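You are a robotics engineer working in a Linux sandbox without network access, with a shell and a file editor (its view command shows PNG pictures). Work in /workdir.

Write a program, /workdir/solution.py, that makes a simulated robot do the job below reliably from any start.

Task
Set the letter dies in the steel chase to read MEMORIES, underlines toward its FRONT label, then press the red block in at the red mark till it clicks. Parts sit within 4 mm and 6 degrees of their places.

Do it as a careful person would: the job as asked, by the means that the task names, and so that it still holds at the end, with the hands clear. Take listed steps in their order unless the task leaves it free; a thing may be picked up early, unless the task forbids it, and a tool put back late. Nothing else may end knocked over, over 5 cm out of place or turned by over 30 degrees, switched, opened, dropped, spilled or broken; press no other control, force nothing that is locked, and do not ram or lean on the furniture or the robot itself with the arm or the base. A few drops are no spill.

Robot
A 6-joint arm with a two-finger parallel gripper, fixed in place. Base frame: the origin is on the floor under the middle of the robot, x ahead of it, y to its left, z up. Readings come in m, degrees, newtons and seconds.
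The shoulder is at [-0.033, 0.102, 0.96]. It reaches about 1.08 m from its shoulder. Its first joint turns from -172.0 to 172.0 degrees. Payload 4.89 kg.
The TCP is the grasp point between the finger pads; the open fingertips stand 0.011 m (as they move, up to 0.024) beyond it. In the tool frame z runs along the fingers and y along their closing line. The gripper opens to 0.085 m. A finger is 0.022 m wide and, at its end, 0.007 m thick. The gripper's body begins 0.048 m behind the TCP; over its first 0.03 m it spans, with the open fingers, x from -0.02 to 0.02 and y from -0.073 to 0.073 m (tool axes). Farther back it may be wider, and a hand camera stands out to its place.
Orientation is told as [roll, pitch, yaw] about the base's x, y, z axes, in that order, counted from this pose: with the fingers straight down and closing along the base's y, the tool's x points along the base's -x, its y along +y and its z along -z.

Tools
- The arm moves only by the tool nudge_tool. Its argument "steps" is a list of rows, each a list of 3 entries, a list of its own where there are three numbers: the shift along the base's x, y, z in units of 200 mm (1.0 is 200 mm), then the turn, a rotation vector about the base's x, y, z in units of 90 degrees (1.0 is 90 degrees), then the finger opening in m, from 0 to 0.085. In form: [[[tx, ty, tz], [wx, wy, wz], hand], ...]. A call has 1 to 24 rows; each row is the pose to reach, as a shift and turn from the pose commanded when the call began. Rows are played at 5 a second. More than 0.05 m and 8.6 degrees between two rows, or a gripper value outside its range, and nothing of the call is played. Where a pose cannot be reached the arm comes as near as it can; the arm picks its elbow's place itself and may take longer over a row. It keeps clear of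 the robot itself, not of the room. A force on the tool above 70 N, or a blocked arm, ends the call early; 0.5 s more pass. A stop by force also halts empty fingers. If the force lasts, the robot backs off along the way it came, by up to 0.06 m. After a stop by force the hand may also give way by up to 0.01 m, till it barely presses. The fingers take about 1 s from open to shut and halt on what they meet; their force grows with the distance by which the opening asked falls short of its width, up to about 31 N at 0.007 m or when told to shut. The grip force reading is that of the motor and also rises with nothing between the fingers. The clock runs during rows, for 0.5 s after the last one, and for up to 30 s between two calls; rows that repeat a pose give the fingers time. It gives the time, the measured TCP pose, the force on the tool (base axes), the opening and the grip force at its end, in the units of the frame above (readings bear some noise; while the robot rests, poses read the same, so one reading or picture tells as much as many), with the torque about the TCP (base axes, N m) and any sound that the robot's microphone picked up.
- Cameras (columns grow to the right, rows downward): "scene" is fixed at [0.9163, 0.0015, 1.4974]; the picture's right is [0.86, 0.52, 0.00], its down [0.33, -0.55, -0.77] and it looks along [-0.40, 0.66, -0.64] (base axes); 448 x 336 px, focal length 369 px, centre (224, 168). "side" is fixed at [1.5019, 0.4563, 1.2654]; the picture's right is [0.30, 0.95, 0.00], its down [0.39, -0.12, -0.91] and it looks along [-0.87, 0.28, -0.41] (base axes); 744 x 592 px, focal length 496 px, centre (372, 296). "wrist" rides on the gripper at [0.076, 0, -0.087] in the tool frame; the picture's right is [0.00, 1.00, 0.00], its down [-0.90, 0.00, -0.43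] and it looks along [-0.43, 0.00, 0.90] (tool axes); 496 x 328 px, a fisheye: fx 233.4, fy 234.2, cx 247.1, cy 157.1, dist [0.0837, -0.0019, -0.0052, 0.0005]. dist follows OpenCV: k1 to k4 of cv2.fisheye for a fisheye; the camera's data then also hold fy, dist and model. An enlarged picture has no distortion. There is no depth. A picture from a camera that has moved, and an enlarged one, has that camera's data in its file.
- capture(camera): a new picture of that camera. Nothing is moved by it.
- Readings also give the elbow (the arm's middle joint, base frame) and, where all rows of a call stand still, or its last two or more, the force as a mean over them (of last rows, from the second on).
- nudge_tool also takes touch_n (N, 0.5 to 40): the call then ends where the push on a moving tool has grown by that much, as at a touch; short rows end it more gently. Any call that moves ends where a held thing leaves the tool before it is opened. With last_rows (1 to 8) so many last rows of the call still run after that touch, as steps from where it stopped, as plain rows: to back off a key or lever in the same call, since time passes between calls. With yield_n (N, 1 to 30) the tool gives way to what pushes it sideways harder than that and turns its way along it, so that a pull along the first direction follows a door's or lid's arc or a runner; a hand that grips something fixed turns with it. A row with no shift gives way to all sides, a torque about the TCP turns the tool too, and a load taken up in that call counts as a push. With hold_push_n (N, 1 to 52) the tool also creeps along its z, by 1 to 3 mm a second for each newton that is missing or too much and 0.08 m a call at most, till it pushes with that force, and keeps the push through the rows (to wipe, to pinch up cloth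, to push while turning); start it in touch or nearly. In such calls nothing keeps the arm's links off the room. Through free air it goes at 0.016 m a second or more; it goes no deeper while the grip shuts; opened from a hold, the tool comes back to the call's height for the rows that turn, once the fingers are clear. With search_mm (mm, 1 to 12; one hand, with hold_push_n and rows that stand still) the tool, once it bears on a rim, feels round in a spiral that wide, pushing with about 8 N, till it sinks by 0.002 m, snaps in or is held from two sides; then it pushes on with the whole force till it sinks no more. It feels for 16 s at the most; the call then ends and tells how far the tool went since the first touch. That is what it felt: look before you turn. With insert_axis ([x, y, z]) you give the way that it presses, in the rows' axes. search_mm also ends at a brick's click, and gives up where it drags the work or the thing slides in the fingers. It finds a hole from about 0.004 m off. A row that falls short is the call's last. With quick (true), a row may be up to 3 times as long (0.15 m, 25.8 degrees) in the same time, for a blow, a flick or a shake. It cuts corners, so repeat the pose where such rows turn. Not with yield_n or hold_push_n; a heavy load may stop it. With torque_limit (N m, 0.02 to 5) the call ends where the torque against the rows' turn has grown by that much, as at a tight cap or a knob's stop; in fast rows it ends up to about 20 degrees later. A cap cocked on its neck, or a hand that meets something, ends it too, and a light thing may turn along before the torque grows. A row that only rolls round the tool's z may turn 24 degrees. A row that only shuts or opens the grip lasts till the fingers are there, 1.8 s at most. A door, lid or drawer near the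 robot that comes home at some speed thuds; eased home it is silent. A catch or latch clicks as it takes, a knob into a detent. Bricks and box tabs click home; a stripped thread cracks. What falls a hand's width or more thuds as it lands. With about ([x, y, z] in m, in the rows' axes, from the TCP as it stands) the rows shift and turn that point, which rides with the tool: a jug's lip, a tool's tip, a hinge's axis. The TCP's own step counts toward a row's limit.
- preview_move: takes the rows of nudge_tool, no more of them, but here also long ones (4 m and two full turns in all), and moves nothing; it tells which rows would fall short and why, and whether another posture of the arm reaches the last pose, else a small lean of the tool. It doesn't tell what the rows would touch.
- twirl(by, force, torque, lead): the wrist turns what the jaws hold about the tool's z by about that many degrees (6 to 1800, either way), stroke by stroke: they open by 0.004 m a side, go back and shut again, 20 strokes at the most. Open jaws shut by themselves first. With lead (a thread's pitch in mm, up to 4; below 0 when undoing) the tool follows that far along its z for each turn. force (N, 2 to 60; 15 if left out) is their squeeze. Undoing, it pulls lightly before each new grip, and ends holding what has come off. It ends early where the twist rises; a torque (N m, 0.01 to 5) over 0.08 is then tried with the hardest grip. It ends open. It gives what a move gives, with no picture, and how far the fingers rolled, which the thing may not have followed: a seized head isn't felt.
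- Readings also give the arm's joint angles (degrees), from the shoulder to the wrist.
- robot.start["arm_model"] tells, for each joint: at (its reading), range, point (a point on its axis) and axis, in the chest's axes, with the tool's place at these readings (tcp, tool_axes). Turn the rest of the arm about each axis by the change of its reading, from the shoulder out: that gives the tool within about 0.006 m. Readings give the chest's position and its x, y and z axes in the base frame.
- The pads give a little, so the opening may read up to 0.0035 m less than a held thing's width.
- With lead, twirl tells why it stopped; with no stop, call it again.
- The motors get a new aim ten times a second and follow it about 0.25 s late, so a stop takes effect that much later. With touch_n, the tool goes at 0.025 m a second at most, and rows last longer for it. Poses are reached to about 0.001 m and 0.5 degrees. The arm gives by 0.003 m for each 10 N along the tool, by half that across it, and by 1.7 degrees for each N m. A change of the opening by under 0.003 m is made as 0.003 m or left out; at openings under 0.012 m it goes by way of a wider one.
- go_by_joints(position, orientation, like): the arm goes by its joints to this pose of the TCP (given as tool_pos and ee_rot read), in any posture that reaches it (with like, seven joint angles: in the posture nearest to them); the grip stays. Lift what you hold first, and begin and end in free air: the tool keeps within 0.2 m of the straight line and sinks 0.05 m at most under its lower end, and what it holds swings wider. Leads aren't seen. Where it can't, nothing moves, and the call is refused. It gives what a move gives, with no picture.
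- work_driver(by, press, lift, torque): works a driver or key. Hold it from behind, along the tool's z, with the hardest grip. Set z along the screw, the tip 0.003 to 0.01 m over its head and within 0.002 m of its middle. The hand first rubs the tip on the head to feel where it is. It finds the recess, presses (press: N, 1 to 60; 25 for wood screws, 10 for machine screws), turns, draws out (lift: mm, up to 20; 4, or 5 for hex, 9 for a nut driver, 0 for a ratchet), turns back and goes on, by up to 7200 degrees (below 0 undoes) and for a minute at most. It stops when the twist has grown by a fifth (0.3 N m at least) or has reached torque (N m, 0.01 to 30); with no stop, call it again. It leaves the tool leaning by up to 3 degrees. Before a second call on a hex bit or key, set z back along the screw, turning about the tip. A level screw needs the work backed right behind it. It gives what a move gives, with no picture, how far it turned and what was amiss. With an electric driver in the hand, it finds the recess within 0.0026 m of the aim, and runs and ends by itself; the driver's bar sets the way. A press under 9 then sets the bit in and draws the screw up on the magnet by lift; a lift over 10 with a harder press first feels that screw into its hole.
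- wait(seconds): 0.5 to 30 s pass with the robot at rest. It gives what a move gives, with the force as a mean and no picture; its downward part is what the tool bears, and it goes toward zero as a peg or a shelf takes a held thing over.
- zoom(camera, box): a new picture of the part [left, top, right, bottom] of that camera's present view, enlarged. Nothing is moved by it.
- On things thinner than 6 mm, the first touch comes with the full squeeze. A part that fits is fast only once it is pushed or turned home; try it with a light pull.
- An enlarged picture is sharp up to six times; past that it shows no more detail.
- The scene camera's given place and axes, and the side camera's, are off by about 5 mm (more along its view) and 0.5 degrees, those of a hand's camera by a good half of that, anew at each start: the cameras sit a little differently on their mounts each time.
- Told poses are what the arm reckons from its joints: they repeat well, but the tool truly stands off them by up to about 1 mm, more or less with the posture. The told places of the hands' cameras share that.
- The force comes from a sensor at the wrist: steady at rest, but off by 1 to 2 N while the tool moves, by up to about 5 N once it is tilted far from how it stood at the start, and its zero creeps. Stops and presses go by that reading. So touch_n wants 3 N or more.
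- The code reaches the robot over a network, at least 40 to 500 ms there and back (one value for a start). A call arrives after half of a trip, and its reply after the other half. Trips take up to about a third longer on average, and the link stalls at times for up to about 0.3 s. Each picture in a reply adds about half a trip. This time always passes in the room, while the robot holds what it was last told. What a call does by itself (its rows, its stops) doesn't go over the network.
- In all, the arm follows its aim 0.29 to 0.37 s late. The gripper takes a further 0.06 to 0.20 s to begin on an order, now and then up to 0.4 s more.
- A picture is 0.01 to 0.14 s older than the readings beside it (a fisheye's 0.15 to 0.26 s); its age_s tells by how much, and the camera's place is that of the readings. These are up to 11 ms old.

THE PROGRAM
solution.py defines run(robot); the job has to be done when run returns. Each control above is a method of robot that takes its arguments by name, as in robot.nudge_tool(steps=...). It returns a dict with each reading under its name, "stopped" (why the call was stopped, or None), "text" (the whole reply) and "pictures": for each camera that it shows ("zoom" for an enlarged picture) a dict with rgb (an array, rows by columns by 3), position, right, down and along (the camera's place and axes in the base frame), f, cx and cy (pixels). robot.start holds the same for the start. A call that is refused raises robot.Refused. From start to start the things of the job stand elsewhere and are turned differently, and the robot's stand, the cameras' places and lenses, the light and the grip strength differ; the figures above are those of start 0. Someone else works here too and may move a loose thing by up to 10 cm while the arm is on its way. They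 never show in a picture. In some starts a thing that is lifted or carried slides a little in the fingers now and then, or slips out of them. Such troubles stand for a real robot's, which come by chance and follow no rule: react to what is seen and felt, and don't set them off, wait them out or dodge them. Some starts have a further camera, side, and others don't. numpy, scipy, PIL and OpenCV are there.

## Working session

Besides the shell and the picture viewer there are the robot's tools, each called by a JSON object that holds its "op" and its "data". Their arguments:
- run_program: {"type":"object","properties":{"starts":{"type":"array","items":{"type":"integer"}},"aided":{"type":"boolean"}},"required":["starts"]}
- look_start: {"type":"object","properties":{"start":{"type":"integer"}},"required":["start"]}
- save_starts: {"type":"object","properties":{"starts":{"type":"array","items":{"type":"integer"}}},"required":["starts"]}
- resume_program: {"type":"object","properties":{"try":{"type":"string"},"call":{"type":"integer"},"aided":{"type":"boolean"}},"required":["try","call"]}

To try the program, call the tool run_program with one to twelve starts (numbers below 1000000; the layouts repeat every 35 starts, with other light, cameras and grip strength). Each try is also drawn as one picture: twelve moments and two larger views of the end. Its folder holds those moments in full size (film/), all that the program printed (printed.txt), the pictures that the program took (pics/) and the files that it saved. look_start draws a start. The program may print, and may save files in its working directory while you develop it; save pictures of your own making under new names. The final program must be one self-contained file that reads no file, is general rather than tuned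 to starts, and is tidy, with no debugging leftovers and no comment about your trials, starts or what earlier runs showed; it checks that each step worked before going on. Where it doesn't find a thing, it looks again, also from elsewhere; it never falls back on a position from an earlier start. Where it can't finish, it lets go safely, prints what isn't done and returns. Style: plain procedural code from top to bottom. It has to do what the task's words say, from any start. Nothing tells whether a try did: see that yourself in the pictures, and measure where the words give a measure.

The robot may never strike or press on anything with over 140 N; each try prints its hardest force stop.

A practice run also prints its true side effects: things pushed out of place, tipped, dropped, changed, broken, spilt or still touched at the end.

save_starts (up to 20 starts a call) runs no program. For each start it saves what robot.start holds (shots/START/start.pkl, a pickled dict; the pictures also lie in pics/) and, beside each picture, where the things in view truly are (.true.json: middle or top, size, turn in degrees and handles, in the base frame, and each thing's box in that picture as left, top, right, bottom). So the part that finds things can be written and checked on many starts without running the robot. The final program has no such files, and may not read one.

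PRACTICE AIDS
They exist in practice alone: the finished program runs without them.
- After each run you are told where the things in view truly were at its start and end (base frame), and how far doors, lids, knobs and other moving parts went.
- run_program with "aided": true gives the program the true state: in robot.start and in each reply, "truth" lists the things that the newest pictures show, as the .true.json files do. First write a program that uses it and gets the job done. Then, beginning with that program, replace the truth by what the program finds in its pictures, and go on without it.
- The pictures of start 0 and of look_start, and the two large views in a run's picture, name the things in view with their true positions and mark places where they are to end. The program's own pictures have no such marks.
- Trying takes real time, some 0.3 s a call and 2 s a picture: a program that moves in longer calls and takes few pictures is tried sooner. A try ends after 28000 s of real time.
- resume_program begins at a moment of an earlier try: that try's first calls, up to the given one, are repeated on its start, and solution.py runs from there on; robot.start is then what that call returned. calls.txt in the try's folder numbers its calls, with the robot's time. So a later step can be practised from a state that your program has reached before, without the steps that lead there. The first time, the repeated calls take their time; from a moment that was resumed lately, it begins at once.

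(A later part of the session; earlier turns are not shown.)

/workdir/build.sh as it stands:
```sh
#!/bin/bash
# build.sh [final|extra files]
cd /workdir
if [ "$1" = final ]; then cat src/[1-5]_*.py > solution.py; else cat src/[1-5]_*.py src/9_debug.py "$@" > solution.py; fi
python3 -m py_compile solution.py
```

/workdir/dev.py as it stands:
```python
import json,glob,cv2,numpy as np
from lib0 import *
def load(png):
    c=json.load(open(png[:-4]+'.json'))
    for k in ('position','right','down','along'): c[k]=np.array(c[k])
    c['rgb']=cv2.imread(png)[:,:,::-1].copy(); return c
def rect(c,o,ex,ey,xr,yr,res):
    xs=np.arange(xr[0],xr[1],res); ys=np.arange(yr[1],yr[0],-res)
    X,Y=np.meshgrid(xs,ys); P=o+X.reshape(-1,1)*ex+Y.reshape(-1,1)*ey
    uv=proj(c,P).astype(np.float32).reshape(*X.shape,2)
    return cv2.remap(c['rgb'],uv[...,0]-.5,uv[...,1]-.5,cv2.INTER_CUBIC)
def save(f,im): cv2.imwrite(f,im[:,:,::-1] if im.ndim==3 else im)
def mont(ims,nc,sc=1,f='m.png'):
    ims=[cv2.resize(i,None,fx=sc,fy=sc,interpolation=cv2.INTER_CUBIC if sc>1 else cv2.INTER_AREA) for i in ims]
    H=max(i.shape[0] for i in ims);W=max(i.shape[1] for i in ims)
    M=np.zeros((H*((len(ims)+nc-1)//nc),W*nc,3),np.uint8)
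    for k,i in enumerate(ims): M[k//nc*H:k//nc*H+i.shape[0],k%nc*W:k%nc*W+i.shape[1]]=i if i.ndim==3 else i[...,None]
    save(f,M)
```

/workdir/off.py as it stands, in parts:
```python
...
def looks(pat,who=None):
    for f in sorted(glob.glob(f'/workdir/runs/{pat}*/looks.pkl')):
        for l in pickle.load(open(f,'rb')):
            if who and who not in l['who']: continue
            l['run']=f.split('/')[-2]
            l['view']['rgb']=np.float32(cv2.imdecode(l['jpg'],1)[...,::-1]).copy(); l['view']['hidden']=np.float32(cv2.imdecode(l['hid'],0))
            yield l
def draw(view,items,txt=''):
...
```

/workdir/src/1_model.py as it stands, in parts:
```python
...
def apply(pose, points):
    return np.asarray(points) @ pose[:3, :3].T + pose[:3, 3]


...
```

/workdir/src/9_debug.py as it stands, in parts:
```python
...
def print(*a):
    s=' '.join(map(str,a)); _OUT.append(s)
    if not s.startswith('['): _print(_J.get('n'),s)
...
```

```bash
cd /workdir && cat src/5_job.py
```

```text
# ---------------------------------------------------------------- choosing grips

def strain(job, tool):
    """How awkward a pose of the tool is; infinite where it can't or shouldn't be taken."""
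    arm, lean = job["arm"], angle(tool[:3, 2], -Z)
    if lean > 62 or tool[2, 0] < -0.53 or not reaches(arm, tool, REACH_MARGIN + 2):
        return np.inf
    forearm, _ = wrist(arm, tool[:3, 3], tool[:3, 2])
    if abs(twist_of(arm, tool)) > arm["twist"] or forearm[2] < job["chase"][2, 3] + 85:
        return np.inf
    # The camera and the wrist stay over the clear ground in front of the chase if they can.
    outliers = apply(inv(bench(job)) @ tool, [job["eye"][:3, 3], -arm["hand"] * Z])
    astray = np.maximum(np.abs(outliers[:, 0]) - 190, 0) + np.maximum(outliers[:, 1] - [90, 0], 0)
    return lean + 0.4 * astray.sum() + 0.03 * abs(twist_of(arm, tool))


def choose_grip(job, part, goals):
    """The easiest grip that brings a part to one of the goals, given as (cost, pose).

    Gives the tool's pose in the part's frame, the part's width there, the opening to come
    with and the goal; or None.
    """
    options = []
    for closing, pitch in itertools.product((Y, -Y, X, -X, Z, -Z), range(0, 360, 5)):
        approach = apply(frame(turn=pitch * closing), np.roll(closing, 1))
        grip = frame(-FINGERTIP * approach)
        grip[:3, :3] = np.column_stack([np.cross(closing, approach), closing, approach])
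        taking = strain(job, part["pose"] @ grip) + 10 * (closing[1] == 0)
        if taking < np.inf:
            options += [(taking + cost + strain(job, goal @ grip), grip, goal) for cost, goal in goals]
    for cost, centred, goal in sorted(options, key=lambda option: option[0])[:150]:
        if cost == np.inf:
            break
        width = 2 * PART_HALF @ np.abs(centred[:3, 1])
        # In the slot the pads, wider than a part, must not stand out toward its neighbour.
        in_row = over_chase(job, goal[:3, 3]) and abs(centred[1, 1]) > 0.5
        onward = job["chase"][:3, 0] @ goal[:3, :3]
        offsets = [4.5 * onward] if in_row else [side * centred[:3, 0] for side in (0, 5.5, -5.5)]
        for back, offset in itertools.product((0.5, 2.5, 4.5, 6.5), offsets):
            grip = frame(offset) @ centred @ frame(-back * Z)
            if clearance(job, goal @ grip, width + 5, part) > HAND_MARGIN:
                for opening in (width + 12, width + 6):
                    if clearance(job, part["pose"] @ grip, opening, part) > HAND_MARGIN:
                        return dict(grip=grip, width=width, opening=opening, goal=goal)
    return None


def packed(index):
    """Where a die stands along the slot when the row is pushed together."""
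    return -SLOT_END + PART_HALF[0] * (2 * index + 1)


def slot_goals(job, kind):
    """Poses in which the next part may go into the slot, leaning if the reach asks for it."""
    row = dies_in_row(job)
    first, last = (row[-1]["seat"] + 2 * PART_HALF[0] if row else packed(0)), SLOT_END - PART_HALF[0]
    if kind == BLOCK:
        places = grid([(last - first) / 2], [0, 180], range(0, 21, 1))
    else:
        places = grid([gap for gap in (2.2, 6, 13, 16) if first + gap < last - 1], [0], [0, 1.5])
    goals = []
    for gap, yaw, lean in places:
        pose = job["chase"] @ frame([first + gap, 0, FLOOR_Z + PART_HALF[2] + lean / 3], yaw * Z)
        mouth = apply(job["chase"], [first + gap, 0, RIM_Z])
        goals.append((2 * gap + 12 * lean, turned(pose, mouth, lean * bench(job)[:3, 0])))
    return goals


def table_goals(job, part):
    """Poses on free table for a part: upright if it can be, or else a step toward that."""
    spots = apply(bench(job), grid(range(-120, 121, 20), range(-200, -79, 20), [0]))
    others = [other["pose"][:3, 3] for other in job["parts"] if other is not part]

    def merit(spot):
        room = min([norm((spot - other)[:2]) for other in others] + [75])
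        inside = cv2.pointPolygonTest(job["ground"], spot[:2].tolist(), True)
        stretch = max(norm((spot - job["arm"]["base"])[:2]) - job["arm"]["span"], 0)
        return room + 3 * min(inside, 15) - 0.4 * stretch - 0.1 * norm(spot - job["chase"][:3, 3])

    spot, head_up = max(spots, key=merit), part["pose"][2, 2]
    if head_up > 0.7:
        rests = [(0, 0 * X)]
    elif head_up > -0.7:
        rests = [(0, 0 * X), (190, 90 * X), (190, -90 * X), (190, 90 * Y), (190, -90 * Y)]
    else:
        rests = [(0, 90 * X), (0, -90 * X), (0, 90 * Y), (0, -90 * Y), (190, 180 * X)]
    goals = []
    for (cost, roll), yaw in itertools.product(rests, range(0, 360, 15)):
        pose = frame(turn=yaw * Z) @ frame(turn=roll)
        pose[:3, 3] = spot + Z * (PART_HALF @ np.abs(pose[2, :3]))
        # The next grip is easiest with the head, or else the underline, toward the robot.
        facing = pose[:3, 2] @ bench(job)[:3, 1] - abs(pose[2, 2]) * pose[:3, 1] @ job["chase"][:3, 1]
        goals.append((cost + 15 * facing, pose))
    return goals


# ---------------------------------------------------------------- handling

def pick(job, part, plan):
    tool = part["pose"] @ plan["grip"]
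    job["opening"] = plan["opening"]
    above = frame(28 * Z) @ tool
    travel(job, within_reach(job["arm"], above, apply(above, FINGERTIP * Z)), rest=2)
    if move(job, frame(16 * Z) @ tool, tool, pace=5, touch=5):
        raise RuntimeError(f"the fingers met something beside the {part['kind']}")
    set_fingers(job, 0)
    if abs(job["width"] - plan["width"]) > 2:
        set_fingers(job, plan["opening"])
        raise RuntimeError(f"the fingers missed the {part['kind']}")
    pose = inv(job["tool"]) @ part["pose"]
    pose[:3, :3], pose[1, 3] = plan["grip"][:3, :3].T, 0
    job["held"] = dict(kind=part["kind"], pose=pose)
    forget(job, part)


def carrying(job, pose):
    """The pose of the tool that gives the held part a pose."""
    return pose @ inv(job["held"]["pose"])


def hover(job, goal, height):
    pose = frame(height * Z) @ goal
    return within_reach(job["arm"], carrying(job, pose), pose[:3, 3], bench(job)[:3, 0])


def release(job):
    part, job["held"] = in_hand(job), None
    set_fingers(job, job["width"] + 5)
    move(job, job["tool"] @ frame(-14 * Z), pace=7)
    move(job, raised(job, job["tool"]))
    enter(job, part)


def set_down(job, goal):
    """Stands the held part on the table."""
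    travel(job, hover(job, goal, 30))
    planned = job["held"]["pose"]
    measure_held(job)
    if clearance(job, carrying(job, goal), job["width"]) < 1 or carrying(job, goal)[2, 2] > -0.35:
        job["held"]["pose"] = planned
    move(job, hover(job, goal, 12), hover(job, goal, -8), pace=2.5, touch=5)
    release(job)


def insert(job, goal):
    """Lowers the held part into the slot by sight and touch, and slides a die up to the row."""
    kind = job["held"]["kind"]
    travel(job, hover(job, goal, 42))
    for aside in (0, 0, 0.6, -0.6, 1.2, -1.2):
        view = measure_held(job)
        in_chase = inv(job["chase"]) @ goal
        if not track_chase(job, view):
            raise RuntimeError("the chase is no longer where it was")
        goal = job["chase"] @ in_chase
        tool = carrying(job, goal @ frame(aside * Y))
        if clearance(job, tool, job["width"] + 5) < 0.5 or not reaches(job["arm"], tool, 1):
            raise RuntimeError(f"the {kind} has shifted too far in the fingers")
        up = goal[:3, 2]
        if not move(job, hover(job, goal, 31), frame(13 * up) @ tool, pace=5, touch=5):
            move(job, frame(11.5 * up) @ tool, frame(-7 * up) @ tool, pace=2, touch=9)
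        foot = apply(inv(job["chase"]) @ job["tool"] @ job["held"]["pose"], -PART_HALF * Z)
        if foot[2] < (RIM_Z - 3.5 if kind == BLOCK else FLOOR_Z + 2):
            if kind != BLOCK and job["width"] > 19:
                start = frame(0.5 * Z) @ job["tool"]
                way = foot[0] - packed(len(dies_in_row(job))) + 3
                move(job, start, frame(-way * job["chase"][:3, 0]) @ start, pace=1.2, touch=5)
            release(job)
            return
        move(job, frame(13 * up) @ job["tool"], hover(job, goal, 42), pace=10, rest=1)
    raise RuntimeError(f"the {kind} doesn't go into the slot")


def fingertips_at(job, x, z):
    """The tool with its shut fingertips over the slot, their narrow sides facing along it."""
    tip = apply(job["chase"], [x, 0, z])
    tool = tool_by_yaw(tip + FINGERTIP * Z, heading(bench(job)[:3, 0]))
    return within_reach(job["arm"], tool, tip, bench(job)[:3, 0])


def close_up(job, row):
    """Pushes the last die of the row along the slot until all stand together."""
    behind = PART_HALF[0] + 11
    start, end = row[-1]["seat"] + behind + 3, packed(len(row) - 1) + behind - 4
    job["opening"] = 0
    travel(job, fingertips_at(job, start, 48), rest=3)
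    if move(job, fingertips_at(job, start, RIM_Z + 4.5), pace=5, touch=5):
        raise RuntimeError("the fingers met something behind the row")
    move(job, fingertips_at(job, end, RIM_Z + 4.5), pace=1.5, touch=8)
    clear = frame(3 * job["chase"][:3, 0]) @ job["tool"]
    move(job, clear, raised(job, clear))


def press_block(job):
    """Presses on the block with the shut fingers, ever harder, until it clicks."""
    x = MARK_MIDDLE[0] + 5
    job["opening"] = 0
    travel(job, fingertips_at(job, x, 52), rest=3)
    move(job, fingertips_at(job, x, 28), pace=2, touch=6)
    for force in (15, 28, 40, 52):
        if not job["clicks"]:
            play(job, [job["tool"]] * 10, hold_push_n=force)
    move(job, job["tool"] @ frame(-45 * Z), pace=8)
    if not job["clicks"]:
        raise RuntimeError("the red block didn't click")


# ---------------------------------------------------------------- the job

def next_part(job, row, wanted):
    """What lies on the chase goes first, then the wanted part, then any fallen die."""
    loose = [part for part in job["parts"] if not any(part is die for die in row)]
    loose.sort(key=lambda part: (doubt(job, part), norm((part["pose"] - job["chase"])[:3, 3])))
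    choice = ([part for part in loose if over_chase(job, part["pose"][:3, 3], 5)]
              or [part for part in loose if part["kind"] == wanted]
              or [part for part in loose if part["kind"] == UNREAD and wanted != BLOCK])
    if not choice:
        raise RuntimeError(f"no {wanted} is in sight")
    return choice[0]


def at_mark(job, block):
    local = inv(job["chase"]) @ block["pose"]
    foot = apply(local, -PART_HALF * Z)
    return norm(foot[:2] - [MARK_MIDDLE[0], 0]) < 4 and local[2, 2] > 0.9 and abs(local[0, 0]) > 0.98


def advance(job):
    """Does the next step of the job. Tells whether that was the last one."""
    row = dies_in_row(job)
    wanted = WORD[len(row)] if len(row) < len(WORD) else BLOCK
    part = next_part(job, row, wanted)
    slack = row[-1]["seat"] - packed(len(row) - 1) if row else 0
    if slack > (2 if job["closed"] == len(row) else 1) and not over_chase(job, part["pose"][:3, 3], 5):
        close_up(job, row)
        job["closed"] = len(row)
        check_row(job)
        return False
    plan = part["kind"] == wanted != BLOCK and choose_grip(job, part, slot_goals(job, wanted))
    sight = -(part["pose"] @ plan["grip"])[:3, 0] if plan else bench(job)[:3, 1]
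    part = inspect(job, part, heading(sight))
    if not (part["kind"] == wanted == BLOCK and at_mark(job, part)):
        plan = part["kind"] == wanted and choose_grip(job, part, slot_goals(job, wanted))
        plan = plan or choose_grip(job, part, table_goals(job, part))
        if not plan:
            raise RuntimeError(f"there is no way to grip the {part['kind']}")
        pick(job, part, plan)
        job["clicks"] = 0
        if not over_chase(job, plan["goal"][:3, 3]):
            set_down(job, plan["goal"])
            if part["kind"] == UNREAD:
                survey(job)
            return False
        insert(job, plan["goal"])
    if wanted == BLOCK:
        press_block(job)
    check_row(job)
    return wanted == BLOCK and len(dies_in_row(job)) == len(WORD)


def stand_clear(job):
    """Puts down whatever is held and lifts the hand."""
    move(job, raised(job, job["tool"]), pace=15)
    if job["held"]:
        check_row(job)
        _, goal = min(table_goals(job, in_hand(job)),
                      key=lambda goal: goal[0] + strain(job, carrying(job, goal[1])))
        set_down(job, goal)


def run(robot):
    job = dict(robot=robot, arm=measure_arm(robot.start), mount=frame(), opening=WIDE,
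               chase=None, parts=[], misses=[], held=None, clicks=0, closed=0)
    note(job, robot.start)
    job["lens"] = make_view(robot.start["pictures"]["wrist"], frame())
    job["eye"] = inv(job["tool"]) @ job["lens"]["told"]
    try:
        find_chase(job)
        survey(job)
    except (RuntimeError, robot.Refused) as trouble:
        print(f"Not done: no die is set, as {trouble}.")
        return
    places = [part["pose"][:3, 3] for part in job["parts"]]
    places += list(apply(job["chase"], grid((-1, 1), (-1, 1), [0]) * CHASE_HALF))
    job["ground"] = cv2.convexHull(np.float32(places)[:, :2].copy())

    troubles, upset = 0, False
    for _ in range(80):
        try:
            if upset:
                stand_clear(job)
                if troubles >= 16:
                    break
                survey(job)
            upset = False
            if advance(job):
                print(f"Done: the chase reads {WORD} and the red block has clicked in.")
                return
        except (RuntimeError, robot.Refused) as trouble:
            print(f"Looking again, as {trouble}.")
            troubles, upset = troubles + 1, True
    print(f"Not done: {len(dies_in_row(job))} of {len(WORD)} dies are set, and they aren't locked.")
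```

```bash
cd /workdir && cat src/9_debug.py; echo ------; cat h_drop.py; echo ------; cat off.py; echo -----; cat ed.py; echo ----; cat show.py; nproc; ls runs
```

```text
# DEBUG
import time as _t
_J={}
def _p(pose,ref=None):
    if pose is None: return None
    q=pose if ref is None else inv(ref)@pose
    return f"{np.round(q[:3,3],1).tolist()} {np.round(Rotation.from_matrix(q[:3,:3]).as_euler('xyz',degrees=True),1).tolist()}"
def _wrap(name,fmt):
    f=globals()[name]
    def g(*a,**k):
        t0=_t.process_time(); r=f(*a,**k); s=fmt(a,k,r)
        if s: print(f"[{_J.get('n',0)} {_J.get('t',0)}s] {name} {s} cpu {_t.process_time()-t0:.1f}")
        return r
    globals()[name]=g
import warnings; warnings.filterwarnings('ignore',message='Gimbal')
_note=note
def note(job,reply):
    _J['job']=job; _J['t']=reply['time']; _J['r']=reply; _note(job,reply)
    if 'n' not in _J:
        _J['n']=0; rb=job['robot']
        class P:
            def __getattr__(s,k):
                v=getattr(rb,k)
                if k in('start','Refused'): return v
                def c(**kw):
                    r=v(**kw); _J['n']+=1; _J['truth']=r.get('truth'); return r
                return c
        job['robot']=P()
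    for l in reply['text'].split('\n'):
        if not l.startswith(('time','tool_pos','ee_rot','wrist_','mean force','width','gripper_f','joint','elbow','chest')) and 'changed by as much' not in l: print('   TEXT',_J['n'],l)
def _pl(a,k,r):
    if k:
        j=a[0]; return f"{k} stop={bool(r)} tool {_p(j['tool']@frame(turn=180*Y),j['chase'])} F {np.round(np.array(_J['r']['wrist_force'])@j['chase'][:3,:3],1).tolist()}"+(f" part {_p(j['tool']@j['held']['pose'],j['chase'])}" if j['held'] else '')
_wrap('play',_pl)
_wrap('spot_chase',lambda a,k,r:f"{r[0]:.2f} {_p(r[1])}")
_wrap('fit_edges',lambda a,k,r:f"{a[2]} met {r[1]:.2f} {_p(r[0])}" if a[2] is None and a[3][0]!=20 and r[1]<.7 else '')
_wrap('chase_in',lambda a,k,r:_p(r) and f"{_p(r)} met {fit_edges([a[0]],r,None,[20,1,1,0,0,1],(1.5,))[1]:.2f}")
_wrap('fit_mount',lambda a,k,r:f"{_p(r[0])} {_p(r[1])} {r[2]:.2f}")
_wrap('fit_solid',lambda a,k,r:f"{a[2]} n={len(a[0])} {r[0]:.2f} {_p(r[1])}")
_wrap('survey',lambda a,k,r:str([(p['kind'],np.round(p['pose'][:2,3]).tolist(),round(heading(p['pose'][:3,0]))) for p in a[0]['parts'] if 'seat' not in p]))
_wrap('check_row',lambda a,k,r:str([(p['kind'],_p(p['pose'],a[0]['chase'])) for p in sorted(a[0]['parts'],key=lambda p:p.get('seat',99)) if over_chase(a[0],p['pose'][:3,3])][-2:])+f" row {len(dies_in_row(a[0]))}")
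_wrap('choose_grip',lambda a,k,r:f"{a[1]['kind']} {_p(a[1]['pose'])} -> "+(f"grip {_p(r['grip']@frame(turn=180*Y))} w{r['width']} o{r['opening']} goal {_p(r['goal'],a[0]['chase'])}" if r else 'None'))
_wrap('measure_held',lambda a,k,r:f"{_p(frame(turn=180*Y)@a[0]['held']['pose'])}")
import sys as _s, copy as _c, pickle as _pk
_L=[]; _zoom=zoom
def zoom(job,*a):
    v=_zoom(job,*a); f=_s._getframe(1); names=[]
    while f and len(names)<8: names.append(f.f_code.co_name); f=f.f_back
    loc=_s._getframe(1).f_locals
    _L.append(dict(n=_J['n'],truth=_J.get('truth'),case=_J.get('case'),who=names,target=loc.get('target'),job=_c.deepcopy({k:x for k,x in job.items() if k not in('robot','lens')}),
        view={k:x for k,x in v.items() if k not in('rgb','hidden')},jpg=cv2.imencode('.jpg',np.uint8(v['rgb'])[...,::-1],[cv2.IMWRITE_JPEG_QUALITY,98,cv2.IMWRITE_JPEG_SAMPLING_FACTOR,0x111111])[1],hid=cv2.imencode('.png',np.uint8(v['hidden']))[1]))
    return v
_run=run
def run(robot):
    try: _run(robot)
    finally: _pk.dump(_L,open('looks.pkl','wb'))
_print=print; _OUT=[]
def print(*a):
    s=' '.join(map(str,a)); _OUT.append(s)
    if not s.startswith('['): _print(_J.get('n'),s)
_run2=run
def run(robot):
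    try: _run2(robot)
    finally: open('log.txt','w').write('\n'.join(_OUT)+'\n')
------
_adv=advance
def advance(job):
    rng=np.random.default_rng(int(job['chase'][0,3]*1000))
    k=int(rng.integers(1,5))
    if len(dies_in_row(job))<k: return _adv(job)
    if _J.get('dropped'): return True
    _J['dropped']=1
    loose=off_chase(job); loose.sort(key=lambda p:(p['kind']!=BLOCK,rng.random()))
    xs=list(rng.permutation([-55,0,55]))
    for part in loose:
        if not xs: break
        try:
            part=inspect(job,part,heading(bench(job)[:3,1]))
            plan=choose_grip(job,part,[(0,part['pose'])])
            pick(job,part,plan)
            p=apply(bench(job),[xs[-1]+rng.uniform(-8,8),rng.uniform(-20,8),TRAVEL_Z-3])
            t=turned(job['tool'],job['tool'][:3,3],rng.uniform(-40,40)*Z); t[:3,3]=p
            travel(job,within_reach(job['arm'],t,p)); job['held']=None; set_fingers(job,50); xs.pop()
            play(job,[job['tool']]*4)
        except RuntimeError as e: print(e); job['held']=None
    check_row(job)
    for th in _J['truth']:
        if th['name'] not in ('letter die','locking block'): continue
        m=1000*np.array(th['middle'])
        if not over_chase(job,m,25) or any(norm(d['pose'][:3,3]-m)<5 for d in dies_in_row(job)): continue
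        print(np.round(apply(inv(job['chase']),m),1),[(p['kind'],round(norm(p['pose'][:3,3]-m))) for p in job['parts'] if norm(p['pose'][:3,3]-m)<20 and 'seat' not in p])
        _J['case']=th; m=m+rng.normal(0,2.5,3)
        for turn,tilt,ahead in((110,-5,0),(45,-10,0),(0,0,72),(-45,-10,0),(-110,-5,0)):
            yaw=heading(m-job['arm']['base'])+turn
            aim_camera(job,apply(frame(m,yaw*Z),ahead*X),190,yaw,tilt); look(job,m,48)
    return True
------
import glob,pickle,time,sys,copy
exec(''.join(open(f).read() for f in sorted(glob.glob('/workdir/src/[1-5]_*.py'))))
from dev import mont
import warnings; warnings.filterwarnings('ignore',message='Gimbal')
def _p(pose,ref=None):
    if pose is None: return None
    q=pose if ref is None else inv(ref)@pose
    return f"{np.round(q[:3,3],1).tolist()} {np.round(Rotation.from_matrix(q[:3,:3]).as_euler('xyz',degrees=True),1).tolist()}"
def looks(pat,who=None):
    for f in sorted(glob.glob(f'/workdir/runs/{pat}*/looks.pkl')):
        for l in pickle.load(open(f,'rb')):
            if who and who not in l['who']: continue
            l['run']=f.split('/')[-2]
            l['view']['rgb']=np.float32(cv2.imdecode(l['jpg'],1)[...,::-1]).copy(); l['view']['hidden']=np.float32(cv2.imdecode(l['hid'],0))
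            yield l
def draw(view,items,txt=''):
    im=np.uint8(view['rgb']).copy()
    for kind,pose,col in items:
        E=part_edges(kind,apply(inv(pose),view['pose'][:3,3])) if kind else chase_edges()
        for e in E:
            p=(project(view,apply(pose,e))-.5)*16; cv2.line(im,tuple(map(int,p[0])),tuple(map(int,p[1])),col,1,cv2.LINE_AA,4)
    cv2.putText(im,txt,(4,18),0,.6,(0,255,255),2)
    return im
-----
import re,glob
def setdef(name,new):
    for f in sorted(glob.glob('/workdir/src/[1-5]_*.py')):
        s=open(f).read()
        m=re.search(r'^def '+name+r'\(.*?(?=^def |^# ---|\Z)',s,re.S|re.M)
        if m:
            open(f,'w').write(s[:m.start()]+(new.strip('\n')+'\n\n\n' if new else '')+s[m.end():]); return
    raise KeyError(name)
def sub(a,b):
    n=0
    for f in sorted(glob.glob('/workdir/src/[1-59]_*.py')):
        s=open(f).read(); n+=s.count(a); open(f,'w').write(s.replace(a,b))
    assert n>=1,a
    if n>1: print('multiple',n,a)
----
exec(open('off.py').read())
run,lo,hi=sys.argv[1],int(sys.argv[2]),int(sys.argv[3])
ims=[draw(l['view'],[],f"{l['n']} {l['who'][1]}") for l in looks(run) if lo<=l['n']<=hi and l['run']==run]
n=len(ims); nc=3 if n<=6 else 4 if n<=12 else 5
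mont(ims[:20],nc,min(1,1400/nc/496),'m.jpg')
2
002_start1
004_start1
005_start0
006_start0
007_start0
008_start0
009_start1
009_start11
009_start29
009_start5
010_start11
010_start13
010_start14
010_start2
010_start29
010_start33
```

```bash
cd /workdir && ls shots | head -50; ls shots/1 shots/1/pics; python3 -c "
import json;d=json.load(open('shots/1/pics/000_wrist.true.json'));print(json.dumps(d)[:2500])"
```

```text
0
1
10
11
12
13
14
15
16
17
18
19
2
20
21
22
23
24
25
26
27
28
29
3
30
31
32
33
34
35
36
37
38
39
4
5
6
7
8
9
shots/1:
pics
start.pkl

shots/1/pics:
000_scene.json
000_scene.png
000_scene.true.json
000_side.json
000_side.png
000_side.true.json
000_wrist.json
000_wrist.png
000_wrist.true.json
{"time_s": 0.0, "things": [{"name": "steel chase", "centre": [0.768, 0.544, 0.769], "size": [0.19, 0.062, 0.019], "yaw": -40.0, "tilt": 0, "foot_top_z": [0.76, 0.779], "box": [246, 272, 310, 309]}, {"name": "letter die", "centre": [0.831, 0.419, 0.773], "size": [0.016, 0.022, 0.027], "yaw": -55.0, "tilt": 0, "foot_top_z": [0.76, 0.787], "box": [228, 302, 236, 307]}, {"name": "letter die", "centre": [0.657, 0.458, 0.773], "size": [0.016, 0.022, 0.027], "yaw": -73.0, "tilt": 0, "foot_top_z": [0.76, 0.787], "box": [240, 267, 249, 281]}, {"name": "letter die", "centre": [0.615, 0.672, 0.773], "size": [0.016, 0.022, 0.027], "yaw": -44.0, "tilt": 0, "foot_top_z": [0.76, 0.787], "box": [325, 251, 339, 268]}, {"name": "letter die", "centre": [0.811, 0.385, 0.773], "size": [0.016, 0.022, 0.027], "yaw": 59.0, "tilt": 0, "foot_top_z": [0.76, 0.787], "box": [217, 298, 224, 304]}, {"name": "letter die", "centre": [0.634, 0.56, 0.773], "size": [0.016, 0.022, 0.027], "yaw": 58.0, "tilt": 0, "foot_top_z": [0.76, 0.787], "box": [281, 259, 294, 275]}, {"name": "letter die", "centre":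 [0.876, 0.468, 0.773], "size": [0.016, 0.022, 0.027], "yaw": -130.0, "tilt": 0, "foot_top_z": [0.76, 0.787]}, {"name": "letter die", "centre": [0.608, 0.481, 0.773], "size": [0.016, 0.022, 0.027], "yaw": 156.0, "tilt": 0, "foot_top_z": [0.76, 0.787], "box": [249, 253, 261, 269]}, {"name": "letter die", "centre": [0.627, 0.626, 0.773], "size": [0.016, 0.022, 0.027], "yaw": 5.0, "tilt": 0, "foot_top_z": [0.76, 0.787], "box": [307, 257, 321, 271]}, {"name": "locking block", "centre": [0.739, 0.436, 0.768], "size": [0.016, 0.022, 0.026], "yaw": -43.0, "tilt": 90, "foot_top_z": [0.76, 0.776], "box": [232, 283, 244, 295]}]}
```

```bash
cd /workdir && sed -i "s/th\['middle'\]/th['centre']/; s/for th in _J\['truth'\]:/for th in (_J['truth']['things'] if isinstance(_J['truth'],dict) else _J['truth']):/" h_drop.py && ./build.sh h_drop.py && echo ok
```

```text
ok
```

{"op": "run_program", "data": {"starts": [0,1,2,5,13], "aided": true}}

```text
start 0: the program ran to its end; ended at 190 s after 91 calls; force stops 0; side effects: none; picture: runs/011_start0/film.png
truly, at the start (base frame, m): steel chase middle [0.673, 0.569, 0.769], turned -37.0 degrees; letter die middle [0.707, 0.433, 0.773], turned 34.0 degrees; letter die middle [0.746, 0.469, 0.773], turned -48.0 degrees; letter die middle [0.48, 0.497, 0.773], turned -54.0 degrees; letter die middle [0.644, 0.424, 0.773], turned 130.0 degrees; letter die middle [0.601, 0.492, 0.773], turned -63.0 degrees; letter die middle [0.742, 0.386, 0.773], turned -119.0 degrees; letter die middle [0.511, 0.527, 0.773], turned 142.0 degrees; letter die middle [0.53, 0.69, 0.773], turned -19.0 degrees; locking block middle [0.829, 0.437, 0.773], turned -40.0 degrees
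truly, at the end (base frame, m): steel chase middle [0.673, 0.569, 0.769], turned -37.0 degrees; letter die middle [0.621, 0.608, 0.781], turned -37.0 degrees; letter die middle [0.633, 0.598, 0.781], turned -37.0 degrees; letter die middle [0.663, 0.557, 0.787], turned 150.0 degrees; letter die middle [0.644, 0.424, 0.773], turned 130.0 degrees; letter die middle [0.589, 0.511, 0.771], turned -24.0 degrees; letter die middle [0.742, 0.386, 0.773], turned -119.0 degrees; letter die middle [0.511, 0.527, 0.773], turned 142.0 degrees; letter die middle [0.53, 0.69, 0.773], turned -19.0 degrees; locking block middle [0.75, 0.605, 0.768], turned -114.0 degrees; card tag middle [0.861, 0.808, 0.761], turned -39.0 degrees; card tag middle [0.913, 0.753, 0.761], turned -45.0 degrees; window frame middle [0.499, 0.859, 0.761], turned -46.0 degrees; card tag middle [0.97, 0.705, 0.761], turned -40.0 degrees; tulle piece middle [0.782, 0.894, 0.763], its own corners [[0.71, 0.897, 0.76], [0.795, 0.83, 0.76], [0.851, 0.89, 0.76], [0.767, 0.957, 0.76]], 100% lying open; window backing middle [0.573, 0.938, 0.761], turned -41.0 degrees
truly, parts that move: large tulle bow knot turns from 0 (shut) to 188 (open) degrees: 0 at the start, 0 to 0 on the way, 0 at the end; album cover turns from 0 (shut) to 255 (open) degrees: 24.8 at the start, 24.8 to 24.8 on the way, 24.8 at the end; striped album page turns from 0 (shut) to 255 (open) degrees: 9.3 at the start, 9.3 to 9.3 on the way, 9.3 at the end; flowered album page turns from 0 (shut) to 255 (open) degrees: 9.6 at the start, 9.6 to 9.6 on the way, 9.6 at the end; dotted album page turns from 0 (shut) to 255 (open) degrees: 2.8 at the start, 2.8 to 2.8 on the way, 2.8 at the end
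91 Done: the chase reads MEMORIES and the red block has clicked in.

start 1: the program ran to its end; ended at 217 s after 129 calls; force stops 0; side effects: none; picture: runs/011_start1/film.png
truly, at the start (base frame, m): steel chase middle [0.768, 0.544, 0.769], turned -40.0 degrees; letter die middle [0.831, 0.419, 0.773], turned -55.0 degrees; letter die middle [0.657, 0.458, 0.773], turned -73.0 degrees; letter die middle [0.615, 0.672, 0.773], turned -44.0 degrees; letter die middle [0.811, 0.385, 0.773], turned 59.0 degrees; letter die middle [0.634, 0.56, 0.773], turned 58.0 degrees; letter die middle [0.876, 0.468, 0.773], turned -130.0 degrees; letter die middle [0.608, 0.481, 0.773], turned 156.0 degrees; letter die middle [0.627, 0.626, 0.773], turned 5.0 degrees; locking block middle [0.739, 0.436, 0.768], turned -43.0 degrees
truly, at the end (base frame, m): steel chase middle [0.768, 0.544, 0.769], turned -40.0 degrees; letter die middle [0.718, 0.586, 0.781], turned -40.0 degrees; letter die middle [0.73, 0.576, 0.781], turned -40.0 degrees; letter die middle [0.615, 0.672, 0.773], turned -44.0 degrees; letter die middle [0.761, 0.555, 0.783], turned 49.0 degrees; letter die middle [0.582, 0.551, 0.773], turned 53.0 degrees; letter die middle [0.737, 0.585, 0.808], turned -96.0 degrees; letter die middle [0.608, 0.481, 0.773], turned 156.0 degrees; letter die middle [0.627, 0.626, 0.773], turned 5.0 degrees; locking block middle [0.737, 0.451, 0.771], turned 64.0 degrees; window frame middle [0.631, 0.86, 0.761], turned -51.0 degrees; card tag middle [0.986, 0.777, 0.761], turned -44.0 degrees; card tag middle [1.033, 0.717, 0.761], turned -50.0 degrees; tulle piece middle [0.916, 0.87, 0.763], its own corners [[0.845, 0.879, 0.76],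 [0.923, 0.805, 0.76], [0.984, 0.859, 0.76], [0.906, 0.933, 0.76]], 100% lying open; window backing middle [0.712, 0.932, 0.761], turned -46.0 degrees; card tag middle [1.086, 0.664, 0.761], turned -45.0 degrees
truly, parts that move: large tulle bow knot turns from 0 (shut) to 188 (open) degrees: 0 at the start, 0 to 0 on the way, 0 at the end; album cover turns from 0 (shut) to 255 (open) degrees: 24.8 at the start, 24.8 to 24.8 on the way, 24.8 at the end; striped album page turns from 0 (shut) to 255 (open) degrees: 9.3 at the start, 9.3 to 9.3 on the way, 9.3 at the end
83 the fingers missed the R
129 Done: the chase reads MEMORIES and the red block has clicked in.

start 2: the program ran to its end; ended at 204 s after 110 calls; force stops 0; side effects: none; picture: runs/011_start2/film.png
truly, at the start (base frame, m): steel chase middle [0.761, 0.459, 0.769], turned -29.0 degrees; letter die middle [0.872, 0.302, 0.773], turned 32.0 degrees; letter die middle [0.653, 0.427, 0.773], turned 46.0 degrees; letter die middle [0.591, 0.522, 0.773], turned -67.0 degrees; letter die middle [0.598, 0.43, 0.773], turned 29.0 degrees; letter die middle [0.577, 0.468, 0.773], turned -59.0 degrees; letter die middle [0.762, 0.234, 0.773], turned -154.0 degrees; letter die middle [0.573, 0.364, 0.773], turned 131.0 degrees; letter die middle [0.638, 0.596, 0.773], turned -1.0 degrees; locking block middle [0.823, 0.277, 0.773], turned -53.0 degrees
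truly, at the end (base frame, m): steel chase middle [0.761, 0.459, 0.769], turned -29.0 degrees; letter die middle [0.732, 0.475, 0.781], turned -29.0 degrees; letter die middle [0.718, 0.482, 0.781], turned -29.0 degrees; letter die middle [0.704, 0.49, 0.781], turned -29.0 degrees; letter die middle [0.598, 0.43, 0.773], turned 29.0 degrees; letter die middle [0.633, 0.462, 0.771], turned -131.0 degrees; letter die middle [0.762, 0.234, 0.773], turned -154.0 degrees; letter die middle [0.808, 0.433, 0.792], turned 107.0 degrees; letter die middle [0.638, 0.596, 0.773], turned -1.0 degrees; locking block middle [0.678, 0.427, 0.773], turned -165.0 degrees; card tag middle [0.966, 0.654, 0.761], turned -50.0 degrees; card tag middle [1.019, 0.601, 0.761], turned -45.0 degrees; card tag middle [0.919, 0.714, 0.761], turned -44.0 degrees; large tulle bow middle [1.119, 0.314, 0.956], its own corners [[1.151, 0.265, 0.947], [1.11, 0.322, 0.978], [1.097, 0.333, 0.924], [1.088, 0.357, 0.932]], 33% lying open; card tag middle [1.136, 0.327, 0.825], turned -58.0 degrees; large tulle bow knot middle [1.129, 0.316, 0.954], turned to 0.0 degrees (shut 0.0, open 188.0)
truly, parts that move: album cover turns from 0 (shut) to 255 (open) degrees: 24.8 at the start, 24.8 to 24.8 on the way, 24.8 at the end; dotted album page turns from 0 (shut) to 255 (open) degrees: 2.8 at the start, 2.8 to 2.8 on the way, 2.8 at the end; large tulle bow knot turns from 0 (shut) to 188 (open) degrees: 0 at the start, 0 to 0 on the way, 0 at the end
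110 Done: the chase reads MEMORIES and the red block has clicked in.

start 5: the program ran to its end; ended at 304 s after 171 calls; force stops 0; side effects: none; picture: runs/011_start5/film.png
truly, at the start (base frame, m): steel chase middle [0.67, 0.477, 0.769], turned -63.0 degrees; letter die middle [0.767, 0.367, 0.773], turned -21.0 degrees; letter die middle [0.556, 0.414, 0.773], turned -78.0 degrees; letter die middle [0.487, 0.434, 0.773], turned -34.0 degrees; letter die middle [0.648, 0.361, 0.773], turned -46.0 degrees; letter die middle [0.481, 0.549, 0.773], turned -100.0 degrees; letter die middle [0.641, 0.295, 0.773], turned -111.0 degrees; letter die middle [0.532, 0.464, 0.773], turned 153.0 degrees; letter die middle [0.566, 0.594, 0.773], turned -22.0 degrees; locking block middle [0.765, 0.263, 0.768], turned 156.0 degrees
truly, at the end (base frame, m): steel chase middle [0.67, 0.477, 0.769], turned -63.0 degrees; letter die middle [0.64, 0.535, 0.781], turned -63.0 degrees; letter die middle [0.648, 0.521, 0.781], turned -63.0 degrees; letter die middle [0.655, 0.507, 0.781], turned -63.0 degrees; letter die middle [0.653, 0.476, 0.792], turned -42.0 degrees; letter die middle [0.481, 0.549, 0.773], turned -100.0 degrees; letter die middle [0.641, 0.295, 0.773], turned -111.0 degrees; letter die middle [0.753, 0.425, 0.771], turned 52.0 degrees; letter die middle [0.566, 0.594, 0.773], turned -22.0 degrees; locking block middle [0.648, 0.528, 0.803], turned 110.0 degrees; window frame middle [0.524, 0.808, 0.761], turned -51.0 degrees; card tag middle [0.88, 0.729, 0.761], turned -44.0 degrees; card tag middle [0.928, 0.669, 0.761], turned -50.0 degrees; tulle piece middle [0.809, 0.821, 0.763], its own corners [[0.738, 0.829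, 0.76], [0.817, 0.756, 0.76], [0.877, 0.811, 0.76], [0.799, 0.884, 0.76]], 100% lying open; window backing middle [0.604, 0.881, 0.761], turned -46.0 degrees; card tag middle [0.981, 0.616, 0.761], turned -45.0 degrees
truly, parts that move: album cover turns from 0 (shut) to 255 (open) degrees: 24.8 at the start, 24.8 to 24.8 on the way, 24.8 at the end; striped album page turns from 0 (shut) to 255 (open) degrees: 9.3 at the start, 9.3 to 9.3 on the way, 9.3 at the end; flowered album page turns from 0 (shut) to 255 (open) degrees: 9.6 at the start, 9.6 to 9.6 on the way, 9.6 at the end
91 the R is no longer where it was
171 Done: the chase reads MEMORIES and the red block has clicked in.

start 13: the program ran to its end; ended at 256 s after 124 calls; force stops 0; side effects: none; picture: runs/011_start13/film.png
truly, at the start (base frame, m): steel chase middle [0.764, 0.566, 0.769], turned -27.0 degrees; letter die middle [0.715, 0.425, 0.773], turned 79.0 degrees; letter die middle [0.681, 0.682, 0.773], turned 9.0 degrees; letter die middle [0.519, 0.623, 0.773], turned -4.0 degrees; letter die middle [0.75, 0.458, 0.773], turned 53.0 degrees; letter die middle [0.587, 0.626, 0.773], turned 160.0 degrees; letter die middle [0.748, 0.371, 0.773], turned -119.0 degrees; letter die middle [0.56, 0.542, 0.773], turned 162.0 degrees; letter die middle [0.573, 0.676, 0.773], turned -13.0 degrees; locking block middle [0.832, 0.404, 0.768], turned -61.0 degrees
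truly, at the end (base frame, m): steel chase middle [0.764, 0.566, 0.769], turned -27.0 degrees; letter die middle [0.706, 0.595, 0.781], turned -27.0 degrees; letter die middle [0.721, 0.588, 0.781], turned -27.0 degrees; letter die middle [0.735, 0.581, 0.781], turned -27.0 degrees; letter die middle [0.749, 0.573, 0.781], turned -27.0 degrees; letter die middle [0.587, 0.626, 0.773], turned 160.0 degrees; letter die middle [0.665, 0.525, 0.771], turned 65.0 degrees; letter die middle [0.56, 0.542, 0.773], turned 162.0 degrees; letter die middle [0.81, 0.545, 0.783], turned -117.0 degrees; locking block middle [0.754, 0.473, 0.771], turned 133.0 degrees; card tag middle [0.971, 0.801, 0.761], turned -45.0 degrees; card tag middle [1.029, 0.752, 0.761], turned -40.0 degrees; card tag middle [0.919, 0.856, 0.761], turned -39.0 degrees; large tulle bow middle [1.151, 0.474, 0.956], its own corners [[1.187, 0.429, 0.947], [1.141, 0.482, 0.978], [1.128, 0.491, 0.924], [1.117, 0.515, 0.932]], 33% lying open; card tag middle [1.167, 0.489, 0.825], turned -53.0 degrees; album cover middle [1.174, 0.433, 0.86], turned to 24.8 degrees (shut 0.0, open 255.0)
truly, parts that move: album cover turns from 0 (shut) to 255 (open) degrees: 24.8 at the start, 24.8 to 24.8 on the way, 24.8 at the end; striped album page turns from 0 (shut) to 255 (open) degrees: 9.3 at the start, 9.3 to 9.3 on the way, 9.3 at the end; flowered album page turns from 0 (shut) to 255 (open) degrees: 9.6 at the start, 9.6 to 9.6 on the way, 9.6 at the end; dotted album page turns from 0 (shut) to 255 (open) degrees: 2.8 at the start, 2.8 to 2.8 on the way, 2.8 at the end
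124 Done: the chase reads MEMORIES and the red block has clicked in.
```

```bash
cd /workdir && ./build.sh && cat > t6.py <<'E'
exec(open('off.py').read())
C={}
for l in looks('011'):
    if l['case'] : C.setdefault((l['run'],tuple(l['case']['centre'])),[]).append(l)
ims=[]
for k,ls in C.items():
    c=ls[0]['case']; ch=ls[0]['job']['chase']
    print(k[0],c['name'],np.round(apply(inv(ch),1000*np.array(c['centre'])),1),c['yaw'],c['tilt'],len(ls))
    ims+=[draw(l['view'],[],k[0]) for l in ls]
mont(ims,5,.5,'m.jpg')
E
python3 t6.py; grep -h "^\[ *-\?[0-9]*\.[0-9]* " runs/011*/log.txt
```

```text
011_start0 letter die [ -0.5 -15.   26.5] 150.0 90 5
011_start1 letter die [-49.3   0.6  20.2] -40.0 0 5
011_start1 letter die [-12.1   4.4  22.2] 49.0 43 5
011_start1 letter die [-49.7  12.   47.2] -96.0 0 5
011_start13 letter die [50.5  2.3 22. ] -117.0 54 5
011_start2 letter die [52.9  0.2 30.6] 107.0 0 5
011_start5 letter die [-66.    0.6  19.2] -63.0 0 5
011_start5 letter die [-49.9   1.3  19.2] -63.0 0 5
011_start5 letter die [-34.2   1.   19.2] -63.0 0 5
011_start5 letter die [ -7.7 -15.1  30.2] -42.0 0 5
011_start5 letter die [83.8 50.1  9.2] 52.0 90 5
011_start5 locking block [-56.1   4.5  41.2] 110.0 90 5
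[ -0.5 -15.   26.5] [('fallen die', 2)]
[-49.3   0.6  20.2] [('fallen die', 17)]
[-12.1   4.4  22.2] []
[-49.7  12.   47.2] []
[50.5  2.3 22. ] [('fallen die', 6)]
[52.9  0.2 30.6] [('E', 11)]
[-66.    0.6  19.2] [('red block', 14)]
[-49.9   1.3  19.2] [('red block', 16)]
[-34.2   1.   19.2] []
[ -7.7 -15.1  30.2] [('O', 10)]
[83.8 50.1  9.2] []
[-56.1   4.5  41.2] [('red block', 16)]
```

View /workdir/m.jpg

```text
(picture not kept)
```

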